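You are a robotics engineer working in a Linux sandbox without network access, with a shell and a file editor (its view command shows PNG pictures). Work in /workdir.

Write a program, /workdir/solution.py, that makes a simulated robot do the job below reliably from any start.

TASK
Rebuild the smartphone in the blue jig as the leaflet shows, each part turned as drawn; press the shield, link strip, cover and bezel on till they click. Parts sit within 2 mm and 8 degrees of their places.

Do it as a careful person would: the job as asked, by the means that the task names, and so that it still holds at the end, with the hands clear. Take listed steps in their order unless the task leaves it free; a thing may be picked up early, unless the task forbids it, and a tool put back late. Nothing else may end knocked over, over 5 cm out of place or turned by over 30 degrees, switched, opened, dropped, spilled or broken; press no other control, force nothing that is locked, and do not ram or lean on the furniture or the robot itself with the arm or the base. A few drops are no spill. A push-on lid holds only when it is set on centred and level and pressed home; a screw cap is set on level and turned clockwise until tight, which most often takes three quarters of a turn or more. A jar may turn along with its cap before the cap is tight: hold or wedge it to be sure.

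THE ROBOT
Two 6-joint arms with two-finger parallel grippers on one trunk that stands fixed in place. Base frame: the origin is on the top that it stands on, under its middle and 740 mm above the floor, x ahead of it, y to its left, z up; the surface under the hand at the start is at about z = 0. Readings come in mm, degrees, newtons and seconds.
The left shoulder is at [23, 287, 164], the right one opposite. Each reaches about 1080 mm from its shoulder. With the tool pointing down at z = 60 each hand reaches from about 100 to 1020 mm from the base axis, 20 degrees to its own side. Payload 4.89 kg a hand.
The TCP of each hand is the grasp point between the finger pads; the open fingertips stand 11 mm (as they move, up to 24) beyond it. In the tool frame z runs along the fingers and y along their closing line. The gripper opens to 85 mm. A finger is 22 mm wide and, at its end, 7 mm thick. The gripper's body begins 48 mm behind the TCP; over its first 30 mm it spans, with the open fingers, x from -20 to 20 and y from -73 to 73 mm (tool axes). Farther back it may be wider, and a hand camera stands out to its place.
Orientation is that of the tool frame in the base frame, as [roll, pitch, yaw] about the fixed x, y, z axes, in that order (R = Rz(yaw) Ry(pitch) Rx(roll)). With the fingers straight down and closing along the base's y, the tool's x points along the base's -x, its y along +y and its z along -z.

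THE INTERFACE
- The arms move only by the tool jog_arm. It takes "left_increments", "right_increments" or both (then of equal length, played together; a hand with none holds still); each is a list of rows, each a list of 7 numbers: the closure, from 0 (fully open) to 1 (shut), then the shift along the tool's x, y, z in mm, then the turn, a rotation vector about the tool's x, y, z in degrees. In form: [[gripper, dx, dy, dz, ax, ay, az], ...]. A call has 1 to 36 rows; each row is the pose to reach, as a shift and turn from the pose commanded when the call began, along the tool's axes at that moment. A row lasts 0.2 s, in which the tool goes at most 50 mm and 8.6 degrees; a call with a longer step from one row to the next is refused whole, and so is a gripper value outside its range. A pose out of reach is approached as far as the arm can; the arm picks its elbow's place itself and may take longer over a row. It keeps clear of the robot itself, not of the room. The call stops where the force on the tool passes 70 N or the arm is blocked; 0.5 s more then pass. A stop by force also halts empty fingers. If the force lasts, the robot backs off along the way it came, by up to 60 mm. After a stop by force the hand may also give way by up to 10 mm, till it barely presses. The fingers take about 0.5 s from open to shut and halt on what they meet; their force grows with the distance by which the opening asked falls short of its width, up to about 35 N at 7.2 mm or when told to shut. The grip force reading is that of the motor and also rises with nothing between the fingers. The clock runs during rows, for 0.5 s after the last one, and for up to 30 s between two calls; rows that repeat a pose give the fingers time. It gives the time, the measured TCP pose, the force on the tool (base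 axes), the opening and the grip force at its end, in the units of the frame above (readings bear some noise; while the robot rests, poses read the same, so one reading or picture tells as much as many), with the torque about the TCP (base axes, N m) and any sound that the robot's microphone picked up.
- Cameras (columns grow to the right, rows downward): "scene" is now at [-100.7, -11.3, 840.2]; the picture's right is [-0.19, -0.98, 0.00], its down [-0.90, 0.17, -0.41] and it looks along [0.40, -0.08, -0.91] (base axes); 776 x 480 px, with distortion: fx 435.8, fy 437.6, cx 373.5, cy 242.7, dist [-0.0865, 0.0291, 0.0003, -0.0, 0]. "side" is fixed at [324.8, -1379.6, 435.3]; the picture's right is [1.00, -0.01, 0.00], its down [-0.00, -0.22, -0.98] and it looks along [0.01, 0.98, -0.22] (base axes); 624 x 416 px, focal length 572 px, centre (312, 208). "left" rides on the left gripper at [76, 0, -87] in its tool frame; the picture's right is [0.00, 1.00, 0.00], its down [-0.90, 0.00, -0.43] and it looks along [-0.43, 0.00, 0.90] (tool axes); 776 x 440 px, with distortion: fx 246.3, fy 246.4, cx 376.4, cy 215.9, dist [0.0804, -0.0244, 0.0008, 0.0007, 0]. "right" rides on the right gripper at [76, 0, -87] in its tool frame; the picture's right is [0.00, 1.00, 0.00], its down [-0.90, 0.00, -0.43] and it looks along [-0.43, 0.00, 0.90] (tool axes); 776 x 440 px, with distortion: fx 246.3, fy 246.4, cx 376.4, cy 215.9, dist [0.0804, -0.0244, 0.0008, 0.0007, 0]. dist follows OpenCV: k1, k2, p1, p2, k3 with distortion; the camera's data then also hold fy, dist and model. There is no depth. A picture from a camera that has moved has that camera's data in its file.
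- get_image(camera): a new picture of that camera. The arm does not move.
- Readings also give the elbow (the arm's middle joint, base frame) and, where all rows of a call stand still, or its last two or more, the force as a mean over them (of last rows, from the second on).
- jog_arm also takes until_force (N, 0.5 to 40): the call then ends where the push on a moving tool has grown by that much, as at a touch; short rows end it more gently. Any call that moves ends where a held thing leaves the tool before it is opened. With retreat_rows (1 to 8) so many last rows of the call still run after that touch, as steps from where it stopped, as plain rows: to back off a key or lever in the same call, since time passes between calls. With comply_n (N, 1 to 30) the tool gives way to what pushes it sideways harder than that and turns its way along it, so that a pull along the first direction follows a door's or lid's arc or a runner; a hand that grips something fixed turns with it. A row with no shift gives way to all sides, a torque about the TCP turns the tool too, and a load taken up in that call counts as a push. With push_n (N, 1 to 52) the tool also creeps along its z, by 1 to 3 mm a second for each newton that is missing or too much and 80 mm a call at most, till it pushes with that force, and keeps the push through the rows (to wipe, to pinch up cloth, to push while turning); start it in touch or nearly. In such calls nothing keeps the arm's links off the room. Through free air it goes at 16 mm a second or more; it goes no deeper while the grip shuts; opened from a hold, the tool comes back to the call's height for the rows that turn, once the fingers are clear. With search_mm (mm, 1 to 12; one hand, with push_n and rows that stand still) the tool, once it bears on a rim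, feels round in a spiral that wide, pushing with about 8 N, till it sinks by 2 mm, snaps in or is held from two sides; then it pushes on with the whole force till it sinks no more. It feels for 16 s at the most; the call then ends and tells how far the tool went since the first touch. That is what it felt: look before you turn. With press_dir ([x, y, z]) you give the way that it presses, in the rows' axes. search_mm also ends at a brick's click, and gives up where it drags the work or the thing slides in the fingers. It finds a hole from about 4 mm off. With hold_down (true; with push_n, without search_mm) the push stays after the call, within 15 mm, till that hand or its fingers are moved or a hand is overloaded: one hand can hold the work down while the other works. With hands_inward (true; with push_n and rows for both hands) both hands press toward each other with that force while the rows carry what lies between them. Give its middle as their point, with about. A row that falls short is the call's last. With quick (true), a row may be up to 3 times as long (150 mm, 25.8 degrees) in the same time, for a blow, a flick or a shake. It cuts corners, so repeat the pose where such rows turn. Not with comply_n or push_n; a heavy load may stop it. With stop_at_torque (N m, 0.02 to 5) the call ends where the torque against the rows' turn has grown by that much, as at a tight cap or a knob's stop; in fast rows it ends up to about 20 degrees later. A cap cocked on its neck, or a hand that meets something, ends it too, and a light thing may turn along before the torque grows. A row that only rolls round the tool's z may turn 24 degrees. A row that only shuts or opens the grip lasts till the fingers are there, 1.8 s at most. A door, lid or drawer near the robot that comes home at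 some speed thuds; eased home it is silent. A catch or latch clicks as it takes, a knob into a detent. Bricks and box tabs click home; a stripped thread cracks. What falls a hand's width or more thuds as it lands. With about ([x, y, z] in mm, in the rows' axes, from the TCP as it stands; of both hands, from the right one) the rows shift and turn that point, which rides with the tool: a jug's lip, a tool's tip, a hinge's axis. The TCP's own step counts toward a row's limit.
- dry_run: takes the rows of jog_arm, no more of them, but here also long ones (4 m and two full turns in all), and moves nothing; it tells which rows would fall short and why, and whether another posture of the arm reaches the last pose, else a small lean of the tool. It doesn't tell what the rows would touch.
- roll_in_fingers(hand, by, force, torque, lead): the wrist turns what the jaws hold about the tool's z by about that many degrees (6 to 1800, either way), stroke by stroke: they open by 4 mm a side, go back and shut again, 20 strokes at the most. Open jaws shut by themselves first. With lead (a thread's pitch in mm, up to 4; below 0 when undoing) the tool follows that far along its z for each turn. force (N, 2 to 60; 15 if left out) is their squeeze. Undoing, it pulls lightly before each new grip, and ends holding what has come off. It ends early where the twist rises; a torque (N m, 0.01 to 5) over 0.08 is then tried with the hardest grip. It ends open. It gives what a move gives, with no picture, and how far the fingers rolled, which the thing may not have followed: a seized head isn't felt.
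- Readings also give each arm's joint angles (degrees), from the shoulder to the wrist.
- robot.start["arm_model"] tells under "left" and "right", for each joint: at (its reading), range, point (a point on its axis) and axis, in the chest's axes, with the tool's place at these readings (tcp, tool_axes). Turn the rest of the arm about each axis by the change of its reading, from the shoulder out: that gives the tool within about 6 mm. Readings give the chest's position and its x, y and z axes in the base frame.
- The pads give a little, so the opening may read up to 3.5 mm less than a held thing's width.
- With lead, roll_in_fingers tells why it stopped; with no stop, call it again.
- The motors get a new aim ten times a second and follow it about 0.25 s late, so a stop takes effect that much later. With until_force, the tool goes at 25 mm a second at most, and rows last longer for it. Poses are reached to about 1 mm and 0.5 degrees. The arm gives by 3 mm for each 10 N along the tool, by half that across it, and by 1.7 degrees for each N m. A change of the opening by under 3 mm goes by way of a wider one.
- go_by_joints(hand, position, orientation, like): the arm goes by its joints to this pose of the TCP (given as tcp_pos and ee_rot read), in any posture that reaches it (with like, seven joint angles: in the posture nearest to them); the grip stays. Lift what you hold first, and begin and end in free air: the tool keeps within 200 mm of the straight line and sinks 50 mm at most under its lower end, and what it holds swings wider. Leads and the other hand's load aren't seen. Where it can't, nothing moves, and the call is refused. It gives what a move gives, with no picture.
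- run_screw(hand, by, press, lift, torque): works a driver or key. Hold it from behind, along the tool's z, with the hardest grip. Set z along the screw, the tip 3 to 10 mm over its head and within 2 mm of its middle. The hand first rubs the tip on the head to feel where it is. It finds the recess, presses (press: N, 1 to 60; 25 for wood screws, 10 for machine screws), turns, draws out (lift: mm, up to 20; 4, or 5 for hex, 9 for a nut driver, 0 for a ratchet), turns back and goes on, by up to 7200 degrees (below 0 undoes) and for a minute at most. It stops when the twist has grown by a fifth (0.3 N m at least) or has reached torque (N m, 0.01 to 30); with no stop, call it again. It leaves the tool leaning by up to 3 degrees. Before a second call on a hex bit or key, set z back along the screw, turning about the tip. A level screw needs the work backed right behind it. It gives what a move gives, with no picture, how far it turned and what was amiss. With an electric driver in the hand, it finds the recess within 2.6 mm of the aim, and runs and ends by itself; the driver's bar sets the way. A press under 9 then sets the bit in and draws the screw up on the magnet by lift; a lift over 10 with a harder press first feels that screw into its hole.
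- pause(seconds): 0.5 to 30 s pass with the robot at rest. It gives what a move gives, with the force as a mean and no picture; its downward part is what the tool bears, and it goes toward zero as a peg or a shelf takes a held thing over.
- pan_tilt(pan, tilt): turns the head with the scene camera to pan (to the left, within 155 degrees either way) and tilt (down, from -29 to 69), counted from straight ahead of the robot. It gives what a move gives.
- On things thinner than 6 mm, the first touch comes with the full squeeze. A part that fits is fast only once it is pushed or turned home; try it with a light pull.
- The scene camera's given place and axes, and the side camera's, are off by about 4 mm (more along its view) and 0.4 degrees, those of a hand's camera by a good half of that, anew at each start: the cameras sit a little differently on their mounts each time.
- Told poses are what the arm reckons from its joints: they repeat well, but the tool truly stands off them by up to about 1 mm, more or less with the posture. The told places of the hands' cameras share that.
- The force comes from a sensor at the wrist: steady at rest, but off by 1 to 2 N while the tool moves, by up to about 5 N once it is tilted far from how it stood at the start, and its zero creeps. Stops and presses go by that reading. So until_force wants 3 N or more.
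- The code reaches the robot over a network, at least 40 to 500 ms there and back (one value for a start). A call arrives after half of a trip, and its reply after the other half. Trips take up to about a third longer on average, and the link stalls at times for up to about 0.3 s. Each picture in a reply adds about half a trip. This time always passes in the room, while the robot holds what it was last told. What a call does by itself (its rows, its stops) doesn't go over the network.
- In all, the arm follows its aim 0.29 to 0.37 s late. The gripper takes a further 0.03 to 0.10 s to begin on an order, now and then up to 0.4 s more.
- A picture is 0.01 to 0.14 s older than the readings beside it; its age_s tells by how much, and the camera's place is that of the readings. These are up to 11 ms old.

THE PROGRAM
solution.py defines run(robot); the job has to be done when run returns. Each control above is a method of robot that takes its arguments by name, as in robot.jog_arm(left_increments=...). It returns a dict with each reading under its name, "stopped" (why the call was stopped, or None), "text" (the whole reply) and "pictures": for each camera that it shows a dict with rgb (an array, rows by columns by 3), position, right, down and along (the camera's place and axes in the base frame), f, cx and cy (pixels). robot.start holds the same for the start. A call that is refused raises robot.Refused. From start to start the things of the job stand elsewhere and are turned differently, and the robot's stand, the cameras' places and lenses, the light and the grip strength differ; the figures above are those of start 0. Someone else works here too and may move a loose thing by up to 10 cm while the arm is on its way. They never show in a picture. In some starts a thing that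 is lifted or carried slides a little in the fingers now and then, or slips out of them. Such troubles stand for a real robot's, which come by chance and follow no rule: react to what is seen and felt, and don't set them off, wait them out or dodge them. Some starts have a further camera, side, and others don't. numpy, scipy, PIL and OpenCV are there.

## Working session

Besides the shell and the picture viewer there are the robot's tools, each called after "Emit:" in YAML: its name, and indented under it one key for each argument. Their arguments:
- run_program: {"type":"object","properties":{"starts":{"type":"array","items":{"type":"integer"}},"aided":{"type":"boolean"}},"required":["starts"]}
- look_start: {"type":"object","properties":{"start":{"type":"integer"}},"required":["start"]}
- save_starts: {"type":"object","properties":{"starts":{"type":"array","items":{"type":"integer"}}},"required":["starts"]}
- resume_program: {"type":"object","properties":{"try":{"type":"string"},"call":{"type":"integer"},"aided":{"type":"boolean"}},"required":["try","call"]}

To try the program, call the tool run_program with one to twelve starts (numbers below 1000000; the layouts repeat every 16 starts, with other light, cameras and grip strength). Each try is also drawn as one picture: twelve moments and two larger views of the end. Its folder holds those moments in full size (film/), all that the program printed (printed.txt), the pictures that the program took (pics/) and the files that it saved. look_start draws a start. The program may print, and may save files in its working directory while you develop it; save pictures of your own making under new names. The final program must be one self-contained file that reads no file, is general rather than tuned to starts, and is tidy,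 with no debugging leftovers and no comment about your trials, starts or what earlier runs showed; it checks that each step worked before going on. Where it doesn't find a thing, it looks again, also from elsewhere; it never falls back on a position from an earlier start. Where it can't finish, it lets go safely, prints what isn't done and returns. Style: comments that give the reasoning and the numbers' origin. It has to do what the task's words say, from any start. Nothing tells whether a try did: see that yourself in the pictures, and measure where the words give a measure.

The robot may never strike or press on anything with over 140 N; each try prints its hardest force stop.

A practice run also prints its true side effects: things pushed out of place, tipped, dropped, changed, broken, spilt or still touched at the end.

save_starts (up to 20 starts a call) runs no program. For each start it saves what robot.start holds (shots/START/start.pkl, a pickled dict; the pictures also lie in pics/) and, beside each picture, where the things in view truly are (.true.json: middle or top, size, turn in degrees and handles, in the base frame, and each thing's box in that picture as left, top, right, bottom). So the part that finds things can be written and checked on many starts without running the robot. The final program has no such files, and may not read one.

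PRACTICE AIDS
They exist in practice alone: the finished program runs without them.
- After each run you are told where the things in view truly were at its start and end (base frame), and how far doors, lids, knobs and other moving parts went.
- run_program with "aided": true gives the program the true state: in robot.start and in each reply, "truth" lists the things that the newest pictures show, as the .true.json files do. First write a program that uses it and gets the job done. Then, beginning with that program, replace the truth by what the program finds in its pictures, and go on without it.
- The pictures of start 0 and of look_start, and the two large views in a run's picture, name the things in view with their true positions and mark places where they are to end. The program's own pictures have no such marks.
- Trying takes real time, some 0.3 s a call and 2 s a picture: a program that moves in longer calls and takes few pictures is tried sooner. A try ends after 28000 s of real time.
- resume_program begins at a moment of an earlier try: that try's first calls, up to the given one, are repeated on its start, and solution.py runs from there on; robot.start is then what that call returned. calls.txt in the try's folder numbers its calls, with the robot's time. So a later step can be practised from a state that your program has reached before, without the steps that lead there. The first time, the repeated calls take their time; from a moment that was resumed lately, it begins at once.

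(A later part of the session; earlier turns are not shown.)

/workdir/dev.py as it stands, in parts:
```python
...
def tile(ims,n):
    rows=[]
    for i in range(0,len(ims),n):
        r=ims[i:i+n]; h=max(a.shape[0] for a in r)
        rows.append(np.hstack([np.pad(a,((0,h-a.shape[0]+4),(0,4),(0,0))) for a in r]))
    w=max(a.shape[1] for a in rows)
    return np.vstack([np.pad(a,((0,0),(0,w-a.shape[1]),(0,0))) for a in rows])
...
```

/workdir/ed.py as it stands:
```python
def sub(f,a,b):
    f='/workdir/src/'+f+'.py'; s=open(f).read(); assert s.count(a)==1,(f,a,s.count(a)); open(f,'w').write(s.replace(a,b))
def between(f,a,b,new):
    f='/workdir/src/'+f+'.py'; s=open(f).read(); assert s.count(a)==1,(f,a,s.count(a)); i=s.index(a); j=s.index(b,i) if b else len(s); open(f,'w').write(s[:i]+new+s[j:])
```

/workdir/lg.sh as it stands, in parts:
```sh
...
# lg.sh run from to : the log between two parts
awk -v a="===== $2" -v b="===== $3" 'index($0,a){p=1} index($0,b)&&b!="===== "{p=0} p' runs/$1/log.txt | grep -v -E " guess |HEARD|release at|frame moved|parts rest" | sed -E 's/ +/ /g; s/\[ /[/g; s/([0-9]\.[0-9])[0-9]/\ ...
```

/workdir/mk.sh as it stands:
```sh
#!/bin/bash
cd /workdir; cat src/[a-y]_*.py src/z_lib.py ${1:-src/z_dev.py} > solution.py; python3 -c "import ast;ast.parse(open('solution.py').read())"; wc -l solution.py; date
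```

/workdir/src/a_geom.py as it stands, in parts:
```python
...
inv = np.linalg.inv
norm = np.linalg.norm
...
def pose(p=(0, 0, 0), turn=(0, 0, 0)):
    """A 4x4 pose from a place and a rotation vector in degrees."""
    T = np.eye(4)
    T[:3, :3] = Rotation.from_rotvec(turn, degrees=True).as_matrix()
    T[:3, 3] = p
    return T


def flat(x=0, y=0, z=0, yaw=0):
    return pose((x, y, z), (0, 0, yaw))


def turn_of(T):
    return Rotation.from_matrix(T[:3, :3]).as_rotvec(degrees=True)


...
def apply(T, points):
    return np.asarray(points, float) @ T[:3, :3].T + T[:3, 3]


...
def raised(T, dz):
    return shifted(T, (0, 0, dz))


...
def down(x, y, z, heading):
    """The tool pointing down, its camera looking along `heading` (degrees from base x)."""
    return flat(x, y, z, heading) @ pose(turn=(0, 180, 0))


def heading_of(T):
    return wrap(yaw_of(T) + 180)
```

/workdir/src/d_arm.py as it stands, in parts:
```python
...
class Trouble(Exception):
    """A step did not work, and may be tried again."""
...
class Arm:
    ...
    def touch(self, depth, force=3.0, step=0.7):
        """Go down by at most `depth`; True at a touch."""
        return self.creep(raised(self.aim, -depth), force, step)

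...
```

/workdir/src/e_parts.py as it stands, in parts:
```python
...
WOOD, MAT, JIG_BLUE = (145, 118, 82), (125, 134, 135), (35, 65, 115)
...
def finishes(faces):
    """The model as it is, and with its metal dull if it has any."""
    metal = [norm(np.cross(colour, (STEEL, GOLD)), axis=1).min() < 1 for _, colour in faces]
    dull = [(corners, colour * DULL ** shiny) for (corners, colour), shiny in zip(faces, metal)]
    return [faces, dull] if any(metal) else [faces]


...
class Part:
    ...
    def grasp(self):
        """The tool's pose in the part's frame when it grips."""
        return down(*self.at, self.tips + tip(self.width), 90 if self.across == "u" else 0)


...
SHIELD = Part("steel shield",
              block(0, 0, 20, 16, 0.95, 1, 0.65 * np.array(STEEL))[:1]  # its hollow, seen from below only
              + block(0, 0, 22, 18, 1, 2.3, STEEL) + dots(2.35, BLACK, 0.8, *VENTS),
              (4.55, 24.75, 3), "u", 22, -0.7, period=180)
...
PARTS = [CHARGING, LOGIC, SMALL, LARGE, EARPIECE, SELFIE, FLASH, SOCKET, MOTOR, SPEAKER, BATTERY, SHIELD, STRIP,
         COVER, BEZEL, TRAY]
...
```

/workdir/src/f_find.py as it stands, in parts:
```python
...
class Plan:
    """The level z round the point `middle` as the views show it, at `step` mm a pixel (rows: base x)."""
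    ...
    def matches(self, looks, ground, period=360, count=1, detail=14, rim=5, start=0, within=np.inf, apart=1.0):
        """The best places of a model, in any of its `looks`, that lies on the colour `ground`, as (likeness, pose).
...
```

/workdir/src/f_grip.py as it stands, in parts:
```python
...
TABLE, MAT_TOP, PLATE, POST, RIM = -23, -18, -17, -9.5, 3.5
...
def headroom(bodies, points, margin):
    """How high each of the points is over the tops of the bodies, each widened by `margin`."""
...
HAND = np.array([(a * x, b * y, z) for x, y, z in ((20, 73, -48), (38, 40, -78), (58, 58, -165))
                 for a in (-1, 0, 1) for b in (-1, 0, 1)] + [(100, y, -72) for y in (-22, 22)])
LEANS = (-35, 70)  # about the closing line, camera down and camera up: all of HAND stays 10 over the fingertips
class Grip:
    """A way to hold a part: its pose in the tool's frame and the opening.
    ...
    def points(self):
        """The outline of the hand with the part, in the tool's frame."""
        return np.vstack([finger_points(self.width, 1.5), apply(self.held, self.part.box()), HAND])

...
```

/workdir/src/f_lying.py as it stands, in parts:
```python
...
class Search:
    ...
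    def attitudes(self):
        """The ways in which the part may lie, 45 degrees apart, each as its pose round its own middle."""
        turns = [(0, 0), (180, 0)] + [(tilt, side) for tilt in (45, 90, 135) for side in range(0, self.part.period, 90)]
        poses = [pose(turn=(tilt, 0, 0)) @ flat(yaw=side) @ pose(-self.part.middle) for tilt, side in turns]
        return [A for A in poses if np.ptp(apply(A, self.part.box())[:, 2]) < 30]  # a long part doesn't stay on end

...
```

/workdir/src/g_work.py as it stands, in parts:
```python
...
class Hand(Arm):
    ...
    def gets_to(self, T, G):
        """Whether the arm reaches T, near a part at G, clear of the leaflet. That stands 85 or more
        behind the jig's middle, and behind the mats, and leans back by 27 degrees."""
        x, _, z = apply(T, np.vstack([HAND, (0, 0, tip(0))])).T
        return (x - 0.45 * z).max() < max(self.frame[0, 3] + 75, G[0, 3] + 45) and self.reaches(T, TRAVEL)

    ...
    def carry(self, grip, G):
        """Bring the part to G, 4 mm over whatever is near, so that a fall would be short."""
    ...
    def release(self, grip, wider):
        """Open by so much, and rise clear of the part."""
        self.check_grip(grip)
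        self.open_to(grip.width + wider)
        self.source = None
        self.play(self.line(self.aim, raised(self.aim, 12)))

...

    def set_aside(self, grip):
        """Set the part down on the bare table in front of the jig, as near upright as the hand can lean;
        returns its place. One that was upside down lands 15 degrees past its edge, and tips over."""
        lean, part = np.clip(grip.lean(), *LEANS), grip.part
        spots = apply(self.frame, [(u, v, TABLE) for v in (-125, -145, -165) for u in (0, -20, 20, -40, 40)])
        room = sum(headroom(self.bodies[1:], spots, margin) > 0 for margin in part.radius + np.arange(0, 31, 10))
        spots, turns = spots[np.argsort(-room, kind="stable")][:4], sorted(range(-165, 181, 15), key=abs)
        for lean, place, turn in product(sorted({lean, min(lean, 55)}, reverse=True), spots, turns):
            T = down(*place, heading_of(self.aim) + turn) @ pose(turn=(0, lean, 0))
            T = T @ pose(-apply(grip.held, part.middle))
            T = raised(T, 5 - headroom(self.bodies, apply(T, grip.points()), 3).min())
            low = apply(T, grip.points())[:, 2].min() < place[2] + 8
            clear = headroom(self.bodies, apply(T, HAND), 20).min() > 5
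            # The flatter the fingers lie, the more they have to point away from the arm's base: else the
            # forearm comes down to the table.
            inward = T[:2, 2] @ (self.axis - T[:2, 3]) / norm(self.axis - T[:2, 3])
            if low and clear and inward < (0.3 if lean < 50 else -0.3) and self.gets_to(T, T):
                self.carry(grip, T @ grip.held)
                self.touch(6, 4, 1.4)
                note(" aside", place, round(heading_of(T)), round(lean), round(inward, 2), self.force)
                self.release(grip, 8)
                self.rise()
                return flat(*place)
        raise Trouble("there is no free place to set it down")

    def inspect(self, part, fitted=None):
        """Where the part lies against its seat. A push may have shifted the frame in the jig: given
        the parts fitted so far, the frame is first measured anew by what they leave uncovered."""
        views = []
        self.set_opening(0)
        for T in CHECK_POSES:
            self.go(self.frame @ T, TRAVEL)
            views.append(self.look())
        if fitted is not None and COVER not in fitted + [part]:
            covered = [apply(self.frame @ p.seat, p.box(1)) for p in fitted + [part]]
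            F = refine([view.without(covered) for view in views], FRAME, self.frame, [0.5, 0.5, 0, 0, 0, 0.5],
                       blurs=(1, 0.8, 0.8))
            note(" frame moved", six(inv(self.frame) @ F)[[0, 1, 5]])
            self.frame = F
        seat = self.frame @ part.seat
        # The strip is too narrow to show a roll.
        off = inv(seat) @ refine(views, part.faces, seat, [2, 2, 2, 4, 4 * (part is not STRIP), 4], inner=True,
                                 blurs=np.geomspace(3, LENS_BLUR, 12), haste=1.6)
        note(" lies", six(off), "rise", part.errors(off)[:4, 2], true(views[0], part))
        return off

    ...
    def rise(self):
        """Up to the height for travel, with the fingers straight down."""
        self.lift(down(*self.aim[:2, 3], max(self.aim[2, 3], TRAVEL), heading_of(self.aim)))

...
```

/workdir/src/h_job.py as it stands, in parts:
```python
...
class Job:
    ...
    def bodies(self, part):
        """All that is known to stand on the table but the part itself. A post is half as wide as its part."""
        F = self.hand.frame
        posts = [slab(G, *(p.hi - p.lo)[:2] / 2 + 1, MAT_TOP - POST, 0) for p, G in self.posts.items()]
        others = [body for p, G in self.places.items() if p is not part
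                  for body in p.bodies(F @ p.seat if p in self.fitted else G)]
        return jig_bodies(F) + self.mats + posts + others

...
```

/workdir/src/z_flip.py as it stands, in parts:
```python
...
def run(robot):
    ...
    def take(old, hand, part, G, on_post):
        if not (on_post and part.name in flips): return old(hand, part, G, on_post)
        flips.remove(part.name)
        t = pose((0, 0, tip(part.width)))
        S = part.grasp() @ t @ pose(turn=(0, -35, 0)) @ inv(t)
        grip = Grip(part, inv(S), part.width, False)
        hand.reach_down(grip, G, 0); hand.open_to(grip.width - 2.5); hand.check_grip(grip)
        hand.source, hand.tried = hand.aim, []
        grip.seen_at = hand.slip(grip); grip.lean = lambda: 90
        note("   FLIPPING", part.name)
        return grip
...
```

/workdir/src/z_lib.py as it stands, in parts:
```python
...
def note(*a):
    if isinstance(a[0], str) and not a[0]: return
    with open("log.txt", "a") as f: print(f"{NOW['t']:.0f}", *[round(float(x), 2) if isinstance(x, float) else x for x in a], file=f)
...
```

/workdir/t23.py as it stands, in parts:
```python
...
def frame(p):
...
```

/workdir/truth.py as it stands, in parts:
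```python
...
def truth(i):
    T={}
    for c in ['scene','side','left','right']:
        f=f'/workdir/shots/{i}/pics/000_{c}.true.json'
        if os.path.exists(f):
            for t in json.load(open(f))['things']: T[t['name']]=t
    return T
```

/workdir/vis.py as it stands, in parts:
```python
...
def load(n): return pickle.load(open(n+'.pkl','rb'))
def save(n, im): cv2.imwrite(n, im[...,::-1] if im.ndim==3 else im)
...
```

```bash
cd /workdir; tail -3 tmp/t63.txt | cut -c1-200; for r in 040_start411 040_start101; do echo "#### $r"; grep -E "=====|FLIP|found at|truly|aside|way:|STOPPED|TROUBLE|FAILED|vents|gain|DRAG|TOUCHED" runs/$r/log.txt | sed -E 's/ +/ /g; s/\[ /[/g; s/([0-9]\.[0-9])[0-9]/\1/g; s/\.0([],])/\1/g' | cut -c1-190 | awk '/=====/{h=$0;next} {if(h){print h;h=""} print}'; done
```

```text
70 BAD 104 loudspeak ch tilt  90 z6 9s 0.64 [ 2. 1. 1. 71.] 0.6s n68 tips [-0.2 -5.6 0.3] w30 lean -0->71 y.y 1.00 False
58 of 73 scores [0.26 0.38 0.39 0.39 0.59 0.6  0.62 0.63 0.63 0.65 0.67 0.67 0.67 0.69 0.69 0.71 0.72 0.73 0.74 0.74 0.75 0.75 0.76 0.77 0.78 0.79 0.79 0.79 0.79 0.8  0.81 0.81 0.82 0.82 0.84 0.85 0.8
 0.87 0.87 0.88 0.88 0.88 0.89 0.89 0.89 0.9  0.9  0.91 0.92 0.93 0.93 0.94 0.94 0.95 0.95 0.97]
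#### 040_start411
40 gain [0.8 0.7 0.7] 0.3
108 gain [0.7 0.6 0.6] 0.4
248 ===== small camera cpu 22.3
259 TROUBLE the left hand did not get to [264. 235. 41.]
284 STOPPED stopped in row 11 (left hand): the held thing left the tool; the comma left [305. 64.2 50. ] 10.4 heading -2.1 lean -0.1 [37.6, 7, 0, 131.5, 138.4, 90.4, 35.5]
284 TROUBLE the left hand was stopped: stopped in row 11 (left hand): the held thing left the tool; the commanded pose is now the measured one
306 truly ([298, 75, 7], 109, 'tilt', 90)
306 small camera found at [298.4 75.0 6.5 ] -12 tilt 90 score 0.5
306 way: tips [0.0 0. 0.8] w 13.0 lean -35 -> 55 False
324 TOUCHED -0.0 [-0.5 -0.8 1.8]
333 aside [152.0 -30.0 -0.1 ] 63 55 -0.6 [1.3 0.5 -1.7]
352 truly ([152, -28, 3], -118, 'tilt', 0)
352 small camera found at [152.2 -28.2 2.7] 62 tilt 0 score 0.9
352 way: tips [0. -0. 0.] w 13 lean 0 -> 0 True
362 TOUCHED 0.0 [-0.5 -0.5 0.4]
479 ===== flash cpu 32.8
496 FLIPPING flash
508 aside [152.0 -10.0 -0.1 ] 63 70 -0.7 [2.2 1. -0.1]
527 truly ([147, -19, 2], 63, 'tilt', 0)
527 flash found at [147. -18.8 2] 64 tilt 0 score 0.8
527 way: tips [3. 0. 0.] w 11 lean 0 -> 0 True
538 TOUCHED -0.1 [-0.3 -0.2 0.5]
620 ===== loudspeaker cpu 37.5
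639 STOPPED stopped in row 11 (left hand): the held thing left the tool; the comma left [215.6 -104.9 55. ] 8.3 heading -89.3 lean -0.5 [59.3, 19.6, 0, 113.5, 133.6, 89.8, -30.1]
639 TROUBLE the left hand was stopped: stopped in row 11 (left hand): the held thing left the tool; the commanded pose is now the measured one
659 truly ([209, -124, 6], -101, 'tilt', 15)
659 loudspeaker found at [209.2 -123.8 6.8 ] -101 tilt 15 score 0.8
659 way: tips [0.0 0.0 2.5] w 11.7 lean 0 -> 13 True
677 TOUCHED -0.4 [-0.1 0.1 0.5]
697 ===== battery cpu 48.6
713 FLIPPING battery
721 aside [132.0 -30.0 -0.1 ] 63 70 -0.7 [2. 1.1 -0.3]
740 truly ([139, -15, 2], -28, 'tilt', 180)
740 battery found at [139.2 -15.3 2.1] 152 tilt 180 score 0.9
740 way: tips [0. 0. -1.8] w 43 lean -35 -> 145 False
770 aside [132.0 -10.0 -0.1 ] 62 70 -0.7 [1.2 0.8 -0.8]
789 truly ([141, 7, 2], 152, 'tilt', 0)
789 battery found at [141.0 7.1 2.1] 152 tilt 0 score 0.6
789 way: tips [-0. -0. 0.] w 43 lean 0 -> 0 True
802 TOUCHED -0.8 [0.1 0.6 0.6]
820 ===== steel shield cpu 61.1
833 TROUBLE the left hand did not get to [199. 132. 39.]
964 ===== camera bezel cpu 68.6
1007 FLIPPING camera bezel
1017 aside [131.9 -30.2 0.1 ] -38 55 -0.3 [-1.4 -2. 5.4]
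1036 truly ([132, -30, 16], -126, 'tilt', 90)
1036 camera bezel found at [136.3 -32.5 10.8] -76 tilt 138 score 0.1
1057 truly ([132, -30, 16], -126, 'tilt', 90)
1057 camera bezel found at [139.1 -34.8 1.1] -39 tilt 0 score 0.1
1057 way: tips [-3.3 1.1 6.9] w 32.4 lean 0 -> 139 False
1080 TOUCHED -0.7 [-0.6 -0.1 1.9]
1082 TROUBLE it is not in the fingers
1102 truly ([129, -20, 2], -125, 'tilt', 0)
1102 camera bezel found at [128.9 -20.3 4.3] -125 tilt 0 score 0.9
1102 way: tips [0.0 -0. -0.9] w 30 lean 0 -> 0 True
1132 STOPPED stopped in row 15 (right hand): the held thing left the tool; the comm right [324.3 -17.1 58.7] 27.5 heading 0.1 lean 0.1 [40.6, 11.9, 0, 123.4, 135.2, 89.9, 40.5]
1132 TROUBLE the right hand was stopped: stopped in row 15 (right hand): the held thing left the tool; the commanded pose is now the measured one
1154 truly ([284, -16, 32], -93, 'tilt', 0)
1154 camera bezel found at [284.0 -16.1 33.9] -93 tilt 0 score 0.9
1154 way: tips [0.0 0.0 -0.7] w 30 lean 0 -> 0 True
#### 040_start101
43 gain [1.1 1.1 1.1] 0.4
118 gain [1.1 1.1 1.1] 0.4
317 ===== large camera cpu 25.1
336 FLIPPING large camera
351 aside [151.7 -29.8 -0.1 ] 36 55 -0.3 [-1.7 -1.4 2.8]
373 truly ([152, -30, 8], -54, 'tilt', 90)
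373 large camera found at [152. -29.8 7.5 ] 126 tilt 92 score 0.6
373 way: tips [-0.0 1.0 2.8] w 15 lean -35 -> 57 False
390 TOUCHED -0.2 [-0.6 -0.7 0. ]
402 aside [151.7 -29.8 -0.1 ] 140 57 -0.6 [1.2 -4.3 2. ]
428 truly ([152, -30, 3], -129, 'tilt', 0)
428 large camera found at [151.6 -30.4 2.7] 51 tilt 0 score 0.9
428 way: tips [0. 0. 0.] w 15 lean 0 -> 0 True
442 TOUCHED 0.1 [0.3 -0.7 0.9]
459 ===== earpiece cpu 39.4
479 FLIPPING earpiece
492 STOPPED stopped in row 36 (left hand): the arm was blocked (forearm on somethi left [140.4 -52.7 70.6] 10.0 heading 123.3 lean 65.6 [70.2, 45.5, 0, 147.5, 258, 101.8, -174.4]
492 TROUBLE the left hand was stopped: stopped in row 36 (left hand): the arm was blocked (forearm on something outside); the commanded pose is now the measured o
732 ===== battery cpu 43.9
751 FLIPPING battery
760 aside [131.7 -49.8 -0.1 ] 67 70 -0.7 [-1.1 -4.5 0.9]
784 truly ([139, -31, 2], -22, 'tilt', 180)
784 battery found at [139.3 -30.8 2.1] 158 tilt 180 score 0.8
784 way: tips [0. -0. -1.8] w 43 lean -35 -> 145 False
799 TOUCHED -0.5 [-0.5 -2.8 0.3]
819 aside [131.7 -49.8 -0.1 ] 38 55 -0.3 [-1.1 -2.1 -0.1]
841 truly ([132, -50, 23], 128, 'tilt', 90)
841 battery found at [127.8 -42.0 -3.3] 91 tilt 0 score 0.0
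854 truly ([132, -50, 23], 128, 'tilt', 90)
854 battery found at [128.4 -42.5 -0.9] 79 tilt 0 score 0.1
932 truly ([132, -50, 23], 128, 'tilt', 90)
932 battery found at [138.7 -49.4 -2.8] 159 tilt 0 score 0.1
948 truly ([132, -50, 23], 128, 'tilt', 90)
948 battery found at [352.5 115.5 1.7] 51 tilt 180 score 0.0
1055 truly ([132, -50, 23], 128, 'tilt', 90)
1055 battery found at [126.2 -44.4 -0.1] 101 tilt 0 score 0.1
1116 FAILED battery the battery is nowhere to be seen
1116 ===== steel shield cpu 72.6
1134 truly ([265, 56, 14], -88, 'tilt', 0)
1134 steel shield found at [264.8 55.9 14.1 ] 92 tilt 0 score 0.8
1134 way: tips [-0. -0. -1.] w 22 lean 0 -> 0 True
1287 ===== camera bezel cpu 91.5
1302 TROUBLE the left hand did not get to [218. 166. 40.]
```

```bash
cd /workdir; export OMP_NUM_THREADS=1; awk '$1>=1116 && $1<1140' runs/040_start101/log.txt | cut -c1-170; awk '$1>=479 && $1<500' runs/040_start101/log.txt | cut -c1-150 | head -30; cat > t74.py <<'P'
from dev import *
S=pickle.load(open(glob.glob('shots/*/start.pkl')[0],'rb')); M=S['arm_model']['left']; print(M); print({k:v for k,v in S.items() if 'chest' in k})
def fk(q,M=M):
    T=np.eye(4); out=[]
    for a,p,ax,b in zip(M['at'],M['point'],M['axis'],q):
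        out.append(apply(T,p)+(0,0,164))
        if norm(ax): T=T@pose(p)@pose(turn=np.array(ax)*(b-a))@pose(-np.array(p))
    return np.array(out+[apply(T,M['tcp'])+(0,0,164)])
if __name__=='__main__':
    for q in ([70.2, 45.5, 0, 147.5, 258, 101.8, -174.4],[37.6, 7, 0, 131.5, 138.4, 90.4, 35.5]): print(fk(q).round())
P
python3 t74.py
```

```text
1116    short [  4. 286.  40.] -11 (row 13: the arm would meet the robot's body; short by 33.0 mm and 1.0
1116 FAILED battery the battery is nowhere to be seen
1116 ===== steel shield cpu 72.65
1116 guess steel shield [262.96  55.7  -88.26]
1123  spot 0.65 [263.72  54.47  15.75  90.  ]
1134  truly ([265.0, 56.0, 14.0], -88.0, 'tilt', 0)
1134 steel shield found at [264.84  55.93  14.1 ] 92 tilt 0 score 0.81
1134  way: tips [-0. -0. -1.] w 22 lean 0 -> 0 True
479    FLIPPING earpiece
479    short [131. -25.  24.] 168 (row 24: the arm would meet the robot's body; short by 0.0 mm and 4.0 
479    short [133. -20.  24.] 153 (row 27: the arm would meet the robot's body; short by 0.0 mm and 6.0 
479    short [136. -16.  24.] 138 (row 17: the arm would meet the robot's body; short by 17.0 mm and 0.0
479    short [140. -12.  24.] 123 (row 18: joint 4, 6 at its end (1 is at the shoulder); short by 40.0 m
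479    short [145. -10.  24.] 108 (row 13: joint 6 at its end (1 is at the shoulder); short by 17.0 mm a
479    short [131. -45.  24.] 168 (row 24: the arm would meet the robot's body; short by 0.0 mm and 4.0 
479    short [133. -40.  24.] 153 (row 26: the arm would meet the robot's body; short by 0.0 mm and 9.0 
479    short [136. -36.  24.] 138 (row 16: the arm would meet the robot's body; short by 0.0 mm and 3.0 
479    short [140. -32.  24.] 123 (row 18: joint 4, 6 at its end (1 is at the shoulder); short by 30.0 m
479    short [145. -30.  24.] 108 (row 13: joint 6 at its end (1 is at the shoulder); short by 12.0 mm a
479    short [131. -65.  24.] 168 (row 24: the arm would meet the robot's body; short by 0.0 mm and 5.0 
479    short [133. -60.  24.] 153 (row 26: the arm would meet the robot's body; short by 0.0 mm and 10.0
479    short [136. -56.  24.] 138 (row 16: the arm would meet the robot's body; short by 0.0 mm and 12.0
492    STOPPED stopped in row 36 (left hand): the arm was blocked (forearm on somethi left [140.4 -52.7  70.6] 10.0 heading 123.3 lean 65.6 [70.2, 45.
492 TROUBLE the left hand was stopped: stopped in row 36 (left hand): the arm was blocked (forearm on something outside); the commanded pose is now th
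{'at': [10.53, 9.66, 0.0, 80.17, 89.84, 89.99, 10.53], 'range': [[-170.0, 170.0], [-95.0, 112.0], [0.0, 0.0], [2.0, 164.0], [-66.0, 273.0], [-170.0, 170.0], [-175.0, 175.0]], 'point': [[60.0, 420.0, 0.0], [34.8, 284.3, 0.0], [34.8, 284.3, 0.0], [128.8, 400.1, 419.0], [514.2, 328.5, 420.2], [491.0, 203.6, 420.2], [589.3, 185.3, 320.2]], 'axis': [[0.0, 0.0, -1.0], [0.1827, 0.9832, 0.0], [0.0, 0.0, 0.0], [0.1827, 0.9832, 0.0], [-0.1827, -0.9832, 0.0], [0.9832, -0.1827, 0.0002], [-0.0002, 0.0002, 1.0]], 'slides': [False, False, False, False, False, False, False], 'tcp': [589.4, 185.3, 178.2], 'tool_axes': [[-1.0, 0.0, -0.0002], [0.0, 1.0, -0.0002], [0.0002, -0.0002, -1.0]]}
{'chest position': [-0.1, 0.0, 163.9], 'chest axes': [[1.0, 0.0, 0.0], [0.0, 1.0, 0.0], [0.0, 0.0, 1.0]]}
[[ 60. 420. 164.]
 [-70. 373. 164.]
 [-70. 373. 164.]
 [156. 132. 462.]
 [126. 215.  80.]
 [  7. 172.  80.]
 [ 70.  56. 129.]
 [140. -53.  70.]]
[[ 60. 420. 164.]
 [-24. 311. 164.]
 [-24. 311. 164.]
 [ 97. 383. 586.]
 [303. 224. 292.]
 [225. 124. 292.]
 [305.  63. 192.]
 [305.  64.  50.]]
```

```bash
cd /workdir; export OMP_NUM_THREADS=1; cat > t75.py <<'P'
from t74 import *
from scipy.optimize import least_squares
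def tool(q,M):
    T=np.eye(4)
    for a,p,ax,b in zip(M['at'],M['point'],M['axis'],q):
        if norm(ax): T=T@pose(p)@pose(turn=np.array(ax)*(b-a))@pose(-np.array(p))
    E=pose(M['tcp']); E[:3,:3]=Rotation.from_matrix(np.array(M['tool_axes']).T).as_matrix()
    return pose((0,0,164))@T@E
def ik(T,q,M):
    r=least_squares(lambda q:np.r_[(tool(q,M)-T)[:3,3],3*turn_of(inv(T)@tool(q,M))],q); return r.x,r.cost
for side in ('left','right'):
    M=S['arm_model'][side]; axis=np.array(M['point'][0][:2]); P=np.array([140,-30.])
    q0=np.array(M['at'],float); T0=tool(q0,M)
    for k in np.linspace(0,1,8): q0,_=ik(down(*(T0[:2,3]*(1-k)+P*k),24,heading_of(T0)),q0,M)
    for h in range(-180,180,20):
        q=q0.copy(); q[6]=0; q,_=ik(down(*P,24,h),q,M)
        for lean in np.linspace(0,70,8):
            T=down(*P,24,h)@pose(turn=(0,lean,0)); q,c=ik(T,q,M)
        f=fk(q,M); inward=T[:2,2]@(axis-P)/norm(axis-P)
        print(side,h,round(inward,2),'j4',f[4].round(),f[5].round(),'q',q.round()[[0,1,3,4,5,6]],round(c,1))
P
python3 t75.py
```

```text
{'at': [10.53, 9.66, 0.0, 80.17, 89.84, 89.99, 10.53], 'range': [[-170.0, 170.0], [-95.0, 112.0], [0.0, 0.0], [2.0, 164.0], [-66.0, 273.0], [-170.0, 170.0], [-175.0, 175.0]], 'point': [[60.0, 420.0, 0.0], [34.8, 284.3, 0.0], [34.8, 284.3, 0.0], [128.8, 400.1, 419.0], [514.2, 328.5, 420.2], [491.0, 203.6, 420.2], [589.3, 185.3, 320.2]], 'axis': [[0.0, 0.0, -1.0], [0.1827, 0.9832, 0.0], [0.0, 0.0, 0.0], [0.1827, 0.9832, 0.0], [-0.1827, -0.9832, 0.0], [0.9832, -0.1827, 0.0002], [-0.0002, 0.0002, 1.0]], 'slides': [False, False, False, False, False, False, False], 'tcp': [589.4, 185.3, 178.2], 'tool_axes': [[-1.0, 0.0, -0.0002], [0.0, 1.0, -0.0002], [0.0002, -0.0002, -1.0]]}
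{'chest position': [-0.1, 0.0, 163.9], 'chest axes': [[1.0, 0.0, 0.0], [0.0, 1.0, 0.0], [0.0, 0.0, 1.0]]}
left -180 -0.16 j4 [ 43.  66. 115.] [-84.  70. 115.] q [ 92.  39. 128. 162. 160. -85.] 0.0
left -160 0.16 j4 [ 53. -35. 175.] [-74. -35. 175.] q [ 90.  36. 112. 105. 152. -43.] 0.0
left -140 0.47 j4 [  89. -115.  192.] [ -38. -124.  192.] q [ 86.  41.  98.  80. 139. -25.] 0.0
left -120 0.72 j4 [ 145. -165.  197.] [  20. -185.  197.] q [ 81.  45.  87.  68. 126. -15.] 0.0
left -100 0.88 j4 [ 214. -185.  200.] [  91. -218.  200.] q [ 75.  49.  80.  61. 113.  -9.] 0.0
left -80 0.94 j4 [ 285. -175.  201.] [ 167. -222.  201.] q [ 69.  50.  78.  58. 101.  -4.] 0.0
left -60 0.88 j4 [ 350. -137.  201.] [ 238. -197.  201.] q [62. 49. 79. 58. 88.  1.] 0.0
left -40 0.72 j4 [398. -74. 200.] [ 294. -147.  200.] q [55. 46. 86. 62. 76.  5.] 0.0
left -20 0.47 j4 [423.   5. 199.] [328. -79. 199.] q [48. 41. 95. 69. 64. 10.] 0.0
left 0 0.16 j4 [419.  94. 197.] [335.  -1. 197.] q [ 41.  36. 107.  79.  52.  17.] 0.0
left 20 -0.16 j4 [383. 183. 191.] [310.  79. 191.] q [ 35.  30. 121.  93.  39.  26.] 0.0
left 40 -0.47 j4 [315. 263. 175.] [251. 153. 175.] q [ 30.  25. 137. 120.  28.  44.] 0.0
left 60 -0.72 j4 [225. 326. 118.] [166. 213. 118.] q [ 28.  37. 153. 183.  20.  83.] 0.0
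left 80 -0.88 j4 [182. 340.  37.] [118. 231.  37.] q [ 31.  64. 153. 261.  28. 138.] 0.0
left 100 -0.94 j4 [160. 314.  16.] [ 71. 222.  16.] q [ 44.  69. 151. 286.  57. 166.] 0.0
left 120 -0.88 j4 [128. 250.  13.] [ 12. 198.  13.] q [  66.   64.  147.  280.   96. -178.] 0.0
left 140 -0.72 j4 [ 86. 177.  17.] [-40. 160.  17.] q [  82.   58.  139.  261.  129. -163.] 0.0
left 160 -0.47 j4 [ 53. 121.  38.] [-74. 121.  38.] q [  90.   51.  133.  228.  152. -137.] 0.0
right -180 -0.19 j4 [  43. -125.  116.] [ -84. -129.  116.] q [ 92.  36. 137. 168. 160. -84.] 0.0
right -160 -0.49 j4 [  53. -181.   38.] [ -74. -181.   38.] q [  90.   54.  142.  238.  152. -137.] 0.0
right -140 -0.74 j4 [  84. -240.   17.] [ -41. -219.   17.] q [  80.   63.  147.  275.  127. -164.] 0.0
right -120 -0.89 j4 [ 114. -325.   13.] [   8. -256.   13.] q [ 57.  77. 154. 301.  87. 179.] 0.0
right -100 -0.94 j4 [ 105. -392.   23.] [  52. -276.   23.] q [ 25.  93. 159. 309.  39. 154.] 0.0
right -80 -0.87 j4 [ 113. -400.   91.] [  83. -277.   91.] q [ 13.  80. 168. 257.  20. 100.] 0.0
right -60 -0.7 j4 [ 208. -371.  163.] [ 174. -249.  163.] q [ 16.  23. 158. 147.  24.  53.] 0.0
right -40 -0.45 j4 [ 304. -317.  186.] [ 258. -198.  186.] q [ 21.  21. 142. 110.  34.  32.] 0.0
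right -20 -0.14 j4 [ 372. -242.  194.] [ 311. -131.  194.] q [ 29.  26. 128.  93.  45.  21.] 0.0
right 0 0.19 j4 [ 409. -157.  198.] [334. -54. 198.] q [ 36.  32. 115.  81.  56.  14.] 0.0
right 20 0.49 j4 [415. -69. 200.] [327.  22. 200.] q [ 44.  37. 105.  73.  68.   9.] 0.0
right 40 0.74 j4 [392.  10. 200.] [293.  89. 201.] q [52. 40. 97. 67. 79.  4.] 0.0
right 60 0.89 j4 [345.  73. 201.] [236. 138. 201.] q [59. 43. 92. 64. 91. -0.] 0.0
right 80 0.94 j4 [282. 111. 200.] [166. 162. 200.] q [ 67.  44.  90.  64. 103.  -5.] 0.0
right 100 0.87 j4 [212. 122. 199.] [ 90. 158. 199.] q [ 74.  42.  93.  67. 115. -10.] 0.0
right 120 0.7 j4 [144. 103. 197.] [ 19. 125. 197.] q [ 80.  40.  99.  74. 127. -16.] 0.0
right 140 0.45 j4 [ 88.  54. 192.] [-38.  63. 192.] q [ 86.  35. 109.  86. 140. -25.] 0.0
right 160 0.14 j4 [ 53. -25. 175.] [-74. -25. 175.] q [ 90.  31. 122. 111. 152. -43.] 0.0
```

```bash
cd /workdir; export OMP_NUM_THREADS=1; grep -h " spot " runs/040*/log.txt | awk '{printf "%s ", $3}'; cat > t76.py <<'P'
from t63 import *
ims=[]
for d in sorted(glob.glob('runs/040*'))+sorted(glob.glob('runs/03[068]*')):
    fs=sorted(glob.glob(d+'/*steel_shield_measure.pkl'))
    if not fs: continue
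    v=lv(fs[0]); p=SHIELD; t=v.truth.get(p.name)
    if not t: continue
    if '040' not in d:
        rgb=min((lv(sorted(glob.glob(d+'/*_calibrate.pkl'))[k]) for k in (0,8)),key=lambda c:norm(inv(c.tool)@c.T-inv(v.tool)@v.T)).rgb.reshape(-1,3).astype(float)
        v.rgb=v.rgb*np.float32(WOOD/np.median(rgb[(rgb[:,0]>rgb[:,1])&(rgb[:,1]>1.15*rgb[:,2])],0))
    plan=Plan([v],t['centre'][:2],13.3+p.hi[2],[2*p.radius+40]*2,0.7)
    s=[plan.matches(l,MAT,p.period,detail=20,rim=3,within=20)[0][0] for l in ([p.faces],finishes(p.faces))]
    r=sorted([(round(float(plan.matches([q.faces],MAT,q.period,detail=20,rim=3,within=20)[0][0]),2),q.name) for q in PARTS if q is not p and 0.5<q.radius/p.radius<2])[-1]
    print(d[5:],np.round(s,2),r); ims.append(cv2.resize(np.clip(plan.rgb,0,255).astype(np.uint8),None,fx=1.5,fy=1.5))
save('/tmp/a.png',tile(ims,8))
P
python3 t76.py
```

```text
0.71 0.8 0.79 0.85 0.91 0.92 0.9 0.94 0.9 0.89 0.91 0.84 0.65 0.92 0.77 0.86 0.88 0.93 0.66 0.86 0.89 0.9 0.87 0.89 0.91 0.9 0.93 0.9 0.91 0.81 0.75 0.75 0.93 0.74 0.88 0.9 040_start101 [0.66 0.66] (0.7, 'loudspeaker')
040_start411 [0.75 0.75] (0.6, 'loudspeaker')
030_start200 [0.75 0.75] (0.6, 'loudspeaker')
030_start201 [0.72 0.72] (0.66, 'loudspeaker')
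030_start202 [0.76 0.76] (0.66, 'loudspeaker')
030_start203 [0.71 0.71] (0.71, 'loudspeaker')
030_start204 [0.72 0.72] (0.64, 'loudspeaker')
030_start205 [0.75 0.75] (0.65, 'loudspeaker')
030_start206 [0.74 0.74] (0.56, 'loudspeaker')
030_start207 [0.76 0.76] (0.64, 'loudspeaker')
030_start209 [0.73 0.73] (0.66, 'loudspeaker')
030_start210 [0.74 0.74] (0.67, 'loudspeaker')
030_start211 [0.73 0.73] (0.7, 'loudspeaker')
036_start208 [0.73 0.73] (0.62, 'loudspeaker')
036_start212 [0.73 0.73] (0.69, 'loudspeaker')
036_start213 [0.7 0.7] (0.65, 'loudspeaker')
036_start214 [0.71 0.71] (0.67, 'loudspeaker')
036_start215 [0.73 0.73] (0.66, 'loudspeaker')
036_start216 [0.74 0.74] (0.59, 'loudspeaker')
036_start217 [0.69 0.69] (0.68, 'loudspeaker')
036_start221 [0.71 0.71] (0.64, 'loudspeaker')
038_start101 [0.65 0.65] (0.7, 'loudspeaker')
038_start104 [0.73 0.73] (0.6, 'loudspeaker')
```

View /tmp/a.png

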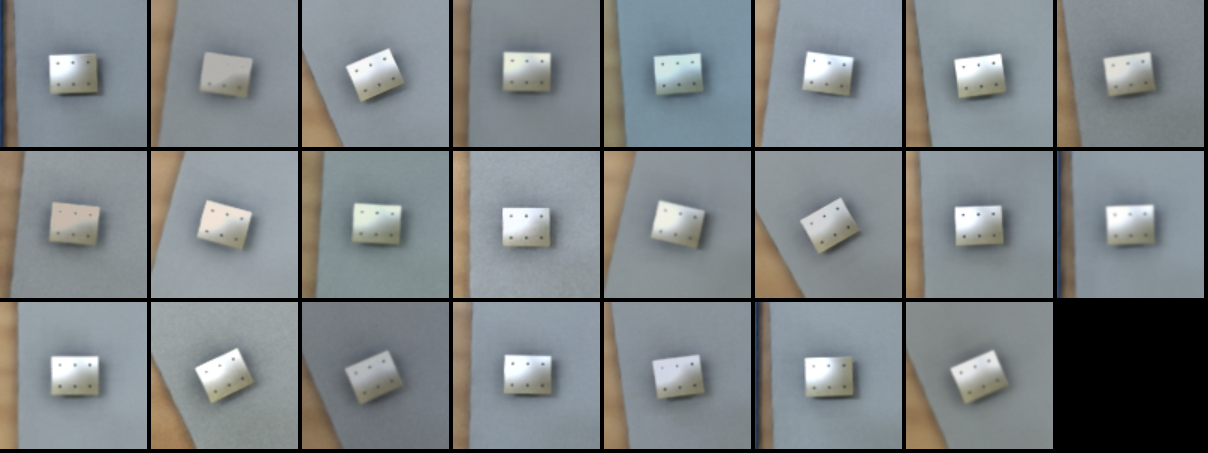

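```bash
cd /workdir; export OMP_NUM_THREADS=1; cat > t77.py <<'P'
from t63 import *
A=[]
for d in sorted(glob.glob('runs/03[068]*')):
    fs=sorted(glob.glob(d+'/*steel_shield_measure.pkl'))
    if not fs: continue
    v=lv(fs[0]); p=SHIELD; t=v.truth.get(p.name)
    if not t: continue
    rgb=min((lv(sorted(glob.glob(d+'/*_calibrate.pkl'))[k]) for k in (0,8)),key=lambda c:norm(inv(c.tool)@c.T-inv(v.tool)@v.T)).rgb.reshape(-1,3).astype(float)
    w=np.median(rgb[(rgb[:,0]>rgb[:,1])&(rgb[:,1]>1.15*rgb[:,2])],0)
    m=np.median(Plan([v],t['centre'][:2],13.3+p.hi[2],[2*p.radius+40]*2,0.7).rgb,(0,1)); A.append((m,m*WOOD/w,m*sum(WOOD)/sum(w)))
A=np.log(np.array(A)); g=A.mean(2,keepdims=True)
print('brightness sd',g.std(0).ravel(),'hue sd',(A-g).std(0)*100,'mean',np.exp(A.mean(0)))
P
python3 t77.py
```

```text
brightness sd [0.11 0.07 0.07] hue sd [[3.5  0.98 3.42]
 [2.38 0.76 2.07]
 [3.5  0.98 3.42]] mean [[141.98 151.27 157.71]
 [137.09 145.49 150.79]
 [136.54 145.47 151.66]]
```

```bash
cd /workdir; python3 - <<'P'
from ed import *
between('g_work','    def set_aside(self','    def inspect(','''    def set_aside(self, grip):
        """Set the part down on the bare table in front of the jig, as near upright as the hand can lean;
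        returns its place. One that was upside down lands 5 to 15 degrees past its edge, and tips over."""
        lean, part = np.clip(grip.lean(), *LEANS), grip.part
        spots = apply(self.frame, [(u, v, TABLE) for v in (-125, -145, -165) for u in (0, -20, 20, -40, 40)])
        room = sum(headroom(self.bodies[1:], spots, margin) > 0 for margin in part.radius + np.arange(0, 31, 10))
        if lean < 45:
            headings = heading_of(self.aim) + np.array([0, 45, -45, 90, -90, 135, -135, 180])
        else:  # fingers towards the arm's own side: else the forearm nears the table, or the wrist the leaflet
            headings = -90 * np.sign(self.axis[1]) + np.array([0, 15, -15, 30, -30])
        for lean, place, heading in product(sorted({lean, min(lean, 60)}, reverse=True),
                                            spots[np.argsort(-room, kind="stable")][:6], headings):
            T = down(*place, heading) @ pose(turn=(0, lean, 0)) @ pose(-apply(grip.held, part.middle))
            T = raised(T, 5 - headroom(self.bodies, apply(T, grip.points()), 3).min())
            low = apply(T, grip.points())[:, 2].min() < place[2] + 8
            if low and headroom(self.bodies, apply(T, HAND), 20).min() > 5 and self.gets_to(T, T):
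                self.carry(grip, T @ grip.held)
                self.touch(6, 4, 1.4)
                note(" aside", place, round(heading_of(T)), round(lean), self.force)
                self.release(grip, 8)
                self.rise()
                return flat(*place)
        raise Trouble("there is no free place to set it down")

''')
sub('f_lying','''[:, 2]) < 30]  # a long part doesn't stay on end''','''[:, 2]) < 50]  # a long part doesn't stay on end''')
sub('z_flip','''        grip = Grip(part, inv(S), part.width, False)
''','''        if not hand.gets_to(G @ S, G): S = part.grasp() @ flat(yaw=180) @ t @ pose(turn=(0, -35, 0)) @ inv(t)
        if not hand.gets_to(G @ S, G): return old(hand, part, G, on_post)
        grip = Grip(part, inv(S), part.width, False)
''')
sub('z_flip','''if not (on_post and part.name in flips)''','''if not (abs(G[2, 3] - hand.frame[2, 3] - POST) < 3 and part.name in flips)''')
P
./mk.sh src/z_flip.py
```

```text
1750 solution.py
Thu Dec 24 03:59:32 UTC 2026
```

Emit:
run_program:
  starts: [104,101]
  aided: true

```text
start 104: the program ran to its end; ended at 2334 s after 1113 calls; force stops 0; side effects: none; picture: runs/041_start104/film.png
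truly, at the start (base frame, mm): large camera middle [326.0, 237.0, 16.0], turned -62.0 degrees; small camera middle [256.0, 207.0, 16.0], turned -67.0 degrees; selfie camera middle [287.0, 160.0, 15.0], turned -62.0 degrees; flash module middle [309.0, 108.0, 15.0], turned -71.0 degrees; earpiece middle [370.0, 134.0, 15.0], turned -66.0 degrees; loudspeaker middle [124.0, -286.0, 15.0], turned -65.0 degrees; headphone socket middle [123.0, -209.0, 15.0], turned -71.0 degrees; flat battery middle [227.0, -142.0, 15.0], turned -64.0 degrees; charging board middle [62.0, -240.0, 15.0], turned -67.0 degrees; logic board middle [348.0, 186.0, 15.0], turned -63.0 degrees; sim tray middle [186.0, 106.0, 14.0], turned -67.0 degrees; steel shield middle [252.0, 84.0, 14.0], turned -67.0 degrees; link strip middle [131.0, -151.0, 14.0], turned -68.0 degrees; back cover middle [230.0, -243.0, 15.0], turned -68.0 degrees; camera bezel middle [180.0, 175.0, 15.0], turned -67.0 degrees; smartphone leaflet middle [567.0, -29.0, 133.0], turned -87.0 degrees
truly, at the end (base frame, mm): large camera middle [332.0, -11.0, 26.0], turned -90.0 degrees; small camera middle [317.0, -11.0, 26.0], turned 1.0 degrees; selfie camera middle [334.0, -26.0, 25.0], turned -89.0 degrees; flash module middle [322.0, -26.0, 25.0], turned -89.0 degrees; earpiece middle [335.0, -45.0, 25.0], turned -90.0 degrees; loudspeaker middle [235.0, -32.0, 25.0], turned -90.0 degrees; headphone socket middle [221.0, -9.0, 25.0], turned -90.0 degrees; flat battery middle [266.0, -25.0, 25.0], turned -90.0 degrees; charging board middle [221.0, -37.0, 25.0], turned -90.0 degrees; logic board middle [309.0, -40.0, 25.0], turned -90.0 degrees; sim tray middle [299.0, -10.0, 24.0], turned -90.0 degrees; steel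 shield middle [302.0, -35.0, 27.0], turned -90.0 degrees; link strip middle [80.0, -31.0, 4.0], turned 63.0 degrees; back cover middle [277.0, -30.0, 28.0], turned -90.0 degrees; camera bezel middle [325.0, -18.0, 31.0], turned -90.0 degrees; smartphone frame middle [277.0, -30.0, 23.0], turned -90.0 degrees
link strip: it does not sit in its place
link strip: the left hand did not get to [112. -65.  78.]
link strip: the fingers find no room round it
link strip: the fingers find no room round it
link strip: the fingers find no room round it
link strip: the fingers find no room round it
link strip: the fingers find no room round it
link strip: the fingers find no room round it
link strip: the fingers find no room round it
FAILED link strip

start 101: the program ran to its end; ended at 1832 s after 972 calls; force stops 0; side effects: none; picture: runs/041_start101/film.png
truly, at the start (base frame, mm): large camera middle [389.0, 172.0, 16.0], turned -84.0 degrees; small camera middle [313.0, 169.0, 16.0], turned -88.0 degrees; selfie camera middle [325.0, 114.0, 15.0], turned -83.0 degrees; flash module middle [327.0, 58.0, 15.0], turned -92.0 degrees; earpiece middle [393.0, 60.0, 15.0], turned -87.0 degrees; vibration motor middle [284.0, -214.0, 15.0], turned -73.0 degrees; loudspeaker middle [230.0, -308.0, 15.0], turned -68.0 degrees; headphone socket middle [233.0, -231.0, 15.0], turned -75.0 degrees; flat battery middle [341.0, -171.0, 15.0], turned -68.0 degrees; charging board middle [171.0, -259.0, 15.0], turned -71.0 degrees; logic board middle [391.0, 116.0, 15.0], turned -84.0 degrees; sim tray middle [212.0, 101.0, 14.0], turned -88.0 degrees; steel shield middle [265.0, 56.0, 14.0], turned -88.0 degrees; link strip middle [245.0, -174.0, 14.0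], turned -71.0 degrees; back cover middle [338.0, -272.0, 15.0], turned -71.0 degrees; camera bezel middle [231.0, 167.0, 15.0], turned -88.0 degrees
truly, at the end (base frame, mm): large camera middle [333.0, -11.0, 26.0], turned -90.0 degrees; small camera middle [317.0, -11.0, 26.0], turned -89.0 degrees; earpiece middle [335.0, -46.0, 25.0], turned 90.0 degrees; vibration motor middle [235.0, -9.0, 25.0], turned -90.0 degrees; loudspeaker middle [235.0, -32.0, 25.0], turned -90.0 degrees; headphone socket middle [152.0, -33.0, 2.0], turned -177.0 degrees; flat battery middle [266.0, -25.0, 25.0], turned -90.0 degrees; charging board middle [220.0, -37.0, 25.0], turned -90.0 degrees; logic board middle [309.0, -40.0, 25.0], turned -90.0 degrees; sim tray middle [299.0, -10.0, 24.0], turned -90.0 degrees; steel shield middle [302.0, -35.0, 27.0], turned 90.0 degrees; link strip middle [258.0, -52.0, 27.0], turned -90.0 degrees; back cover middle [277.0, -30.0, 28.0], turned -90.0 degrees; camera bezel middle [325.0, -17.0, 31.0], turned -90.0 degrees; smartphone frame middle [277.0, -30.0, 23.0], turned -90.0 degrees; parts rest middle [303.0, 113.0, 7.0], turned -88.0 degrees
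selfie camera: it is not in the fingers
FAILED headphone socket
```

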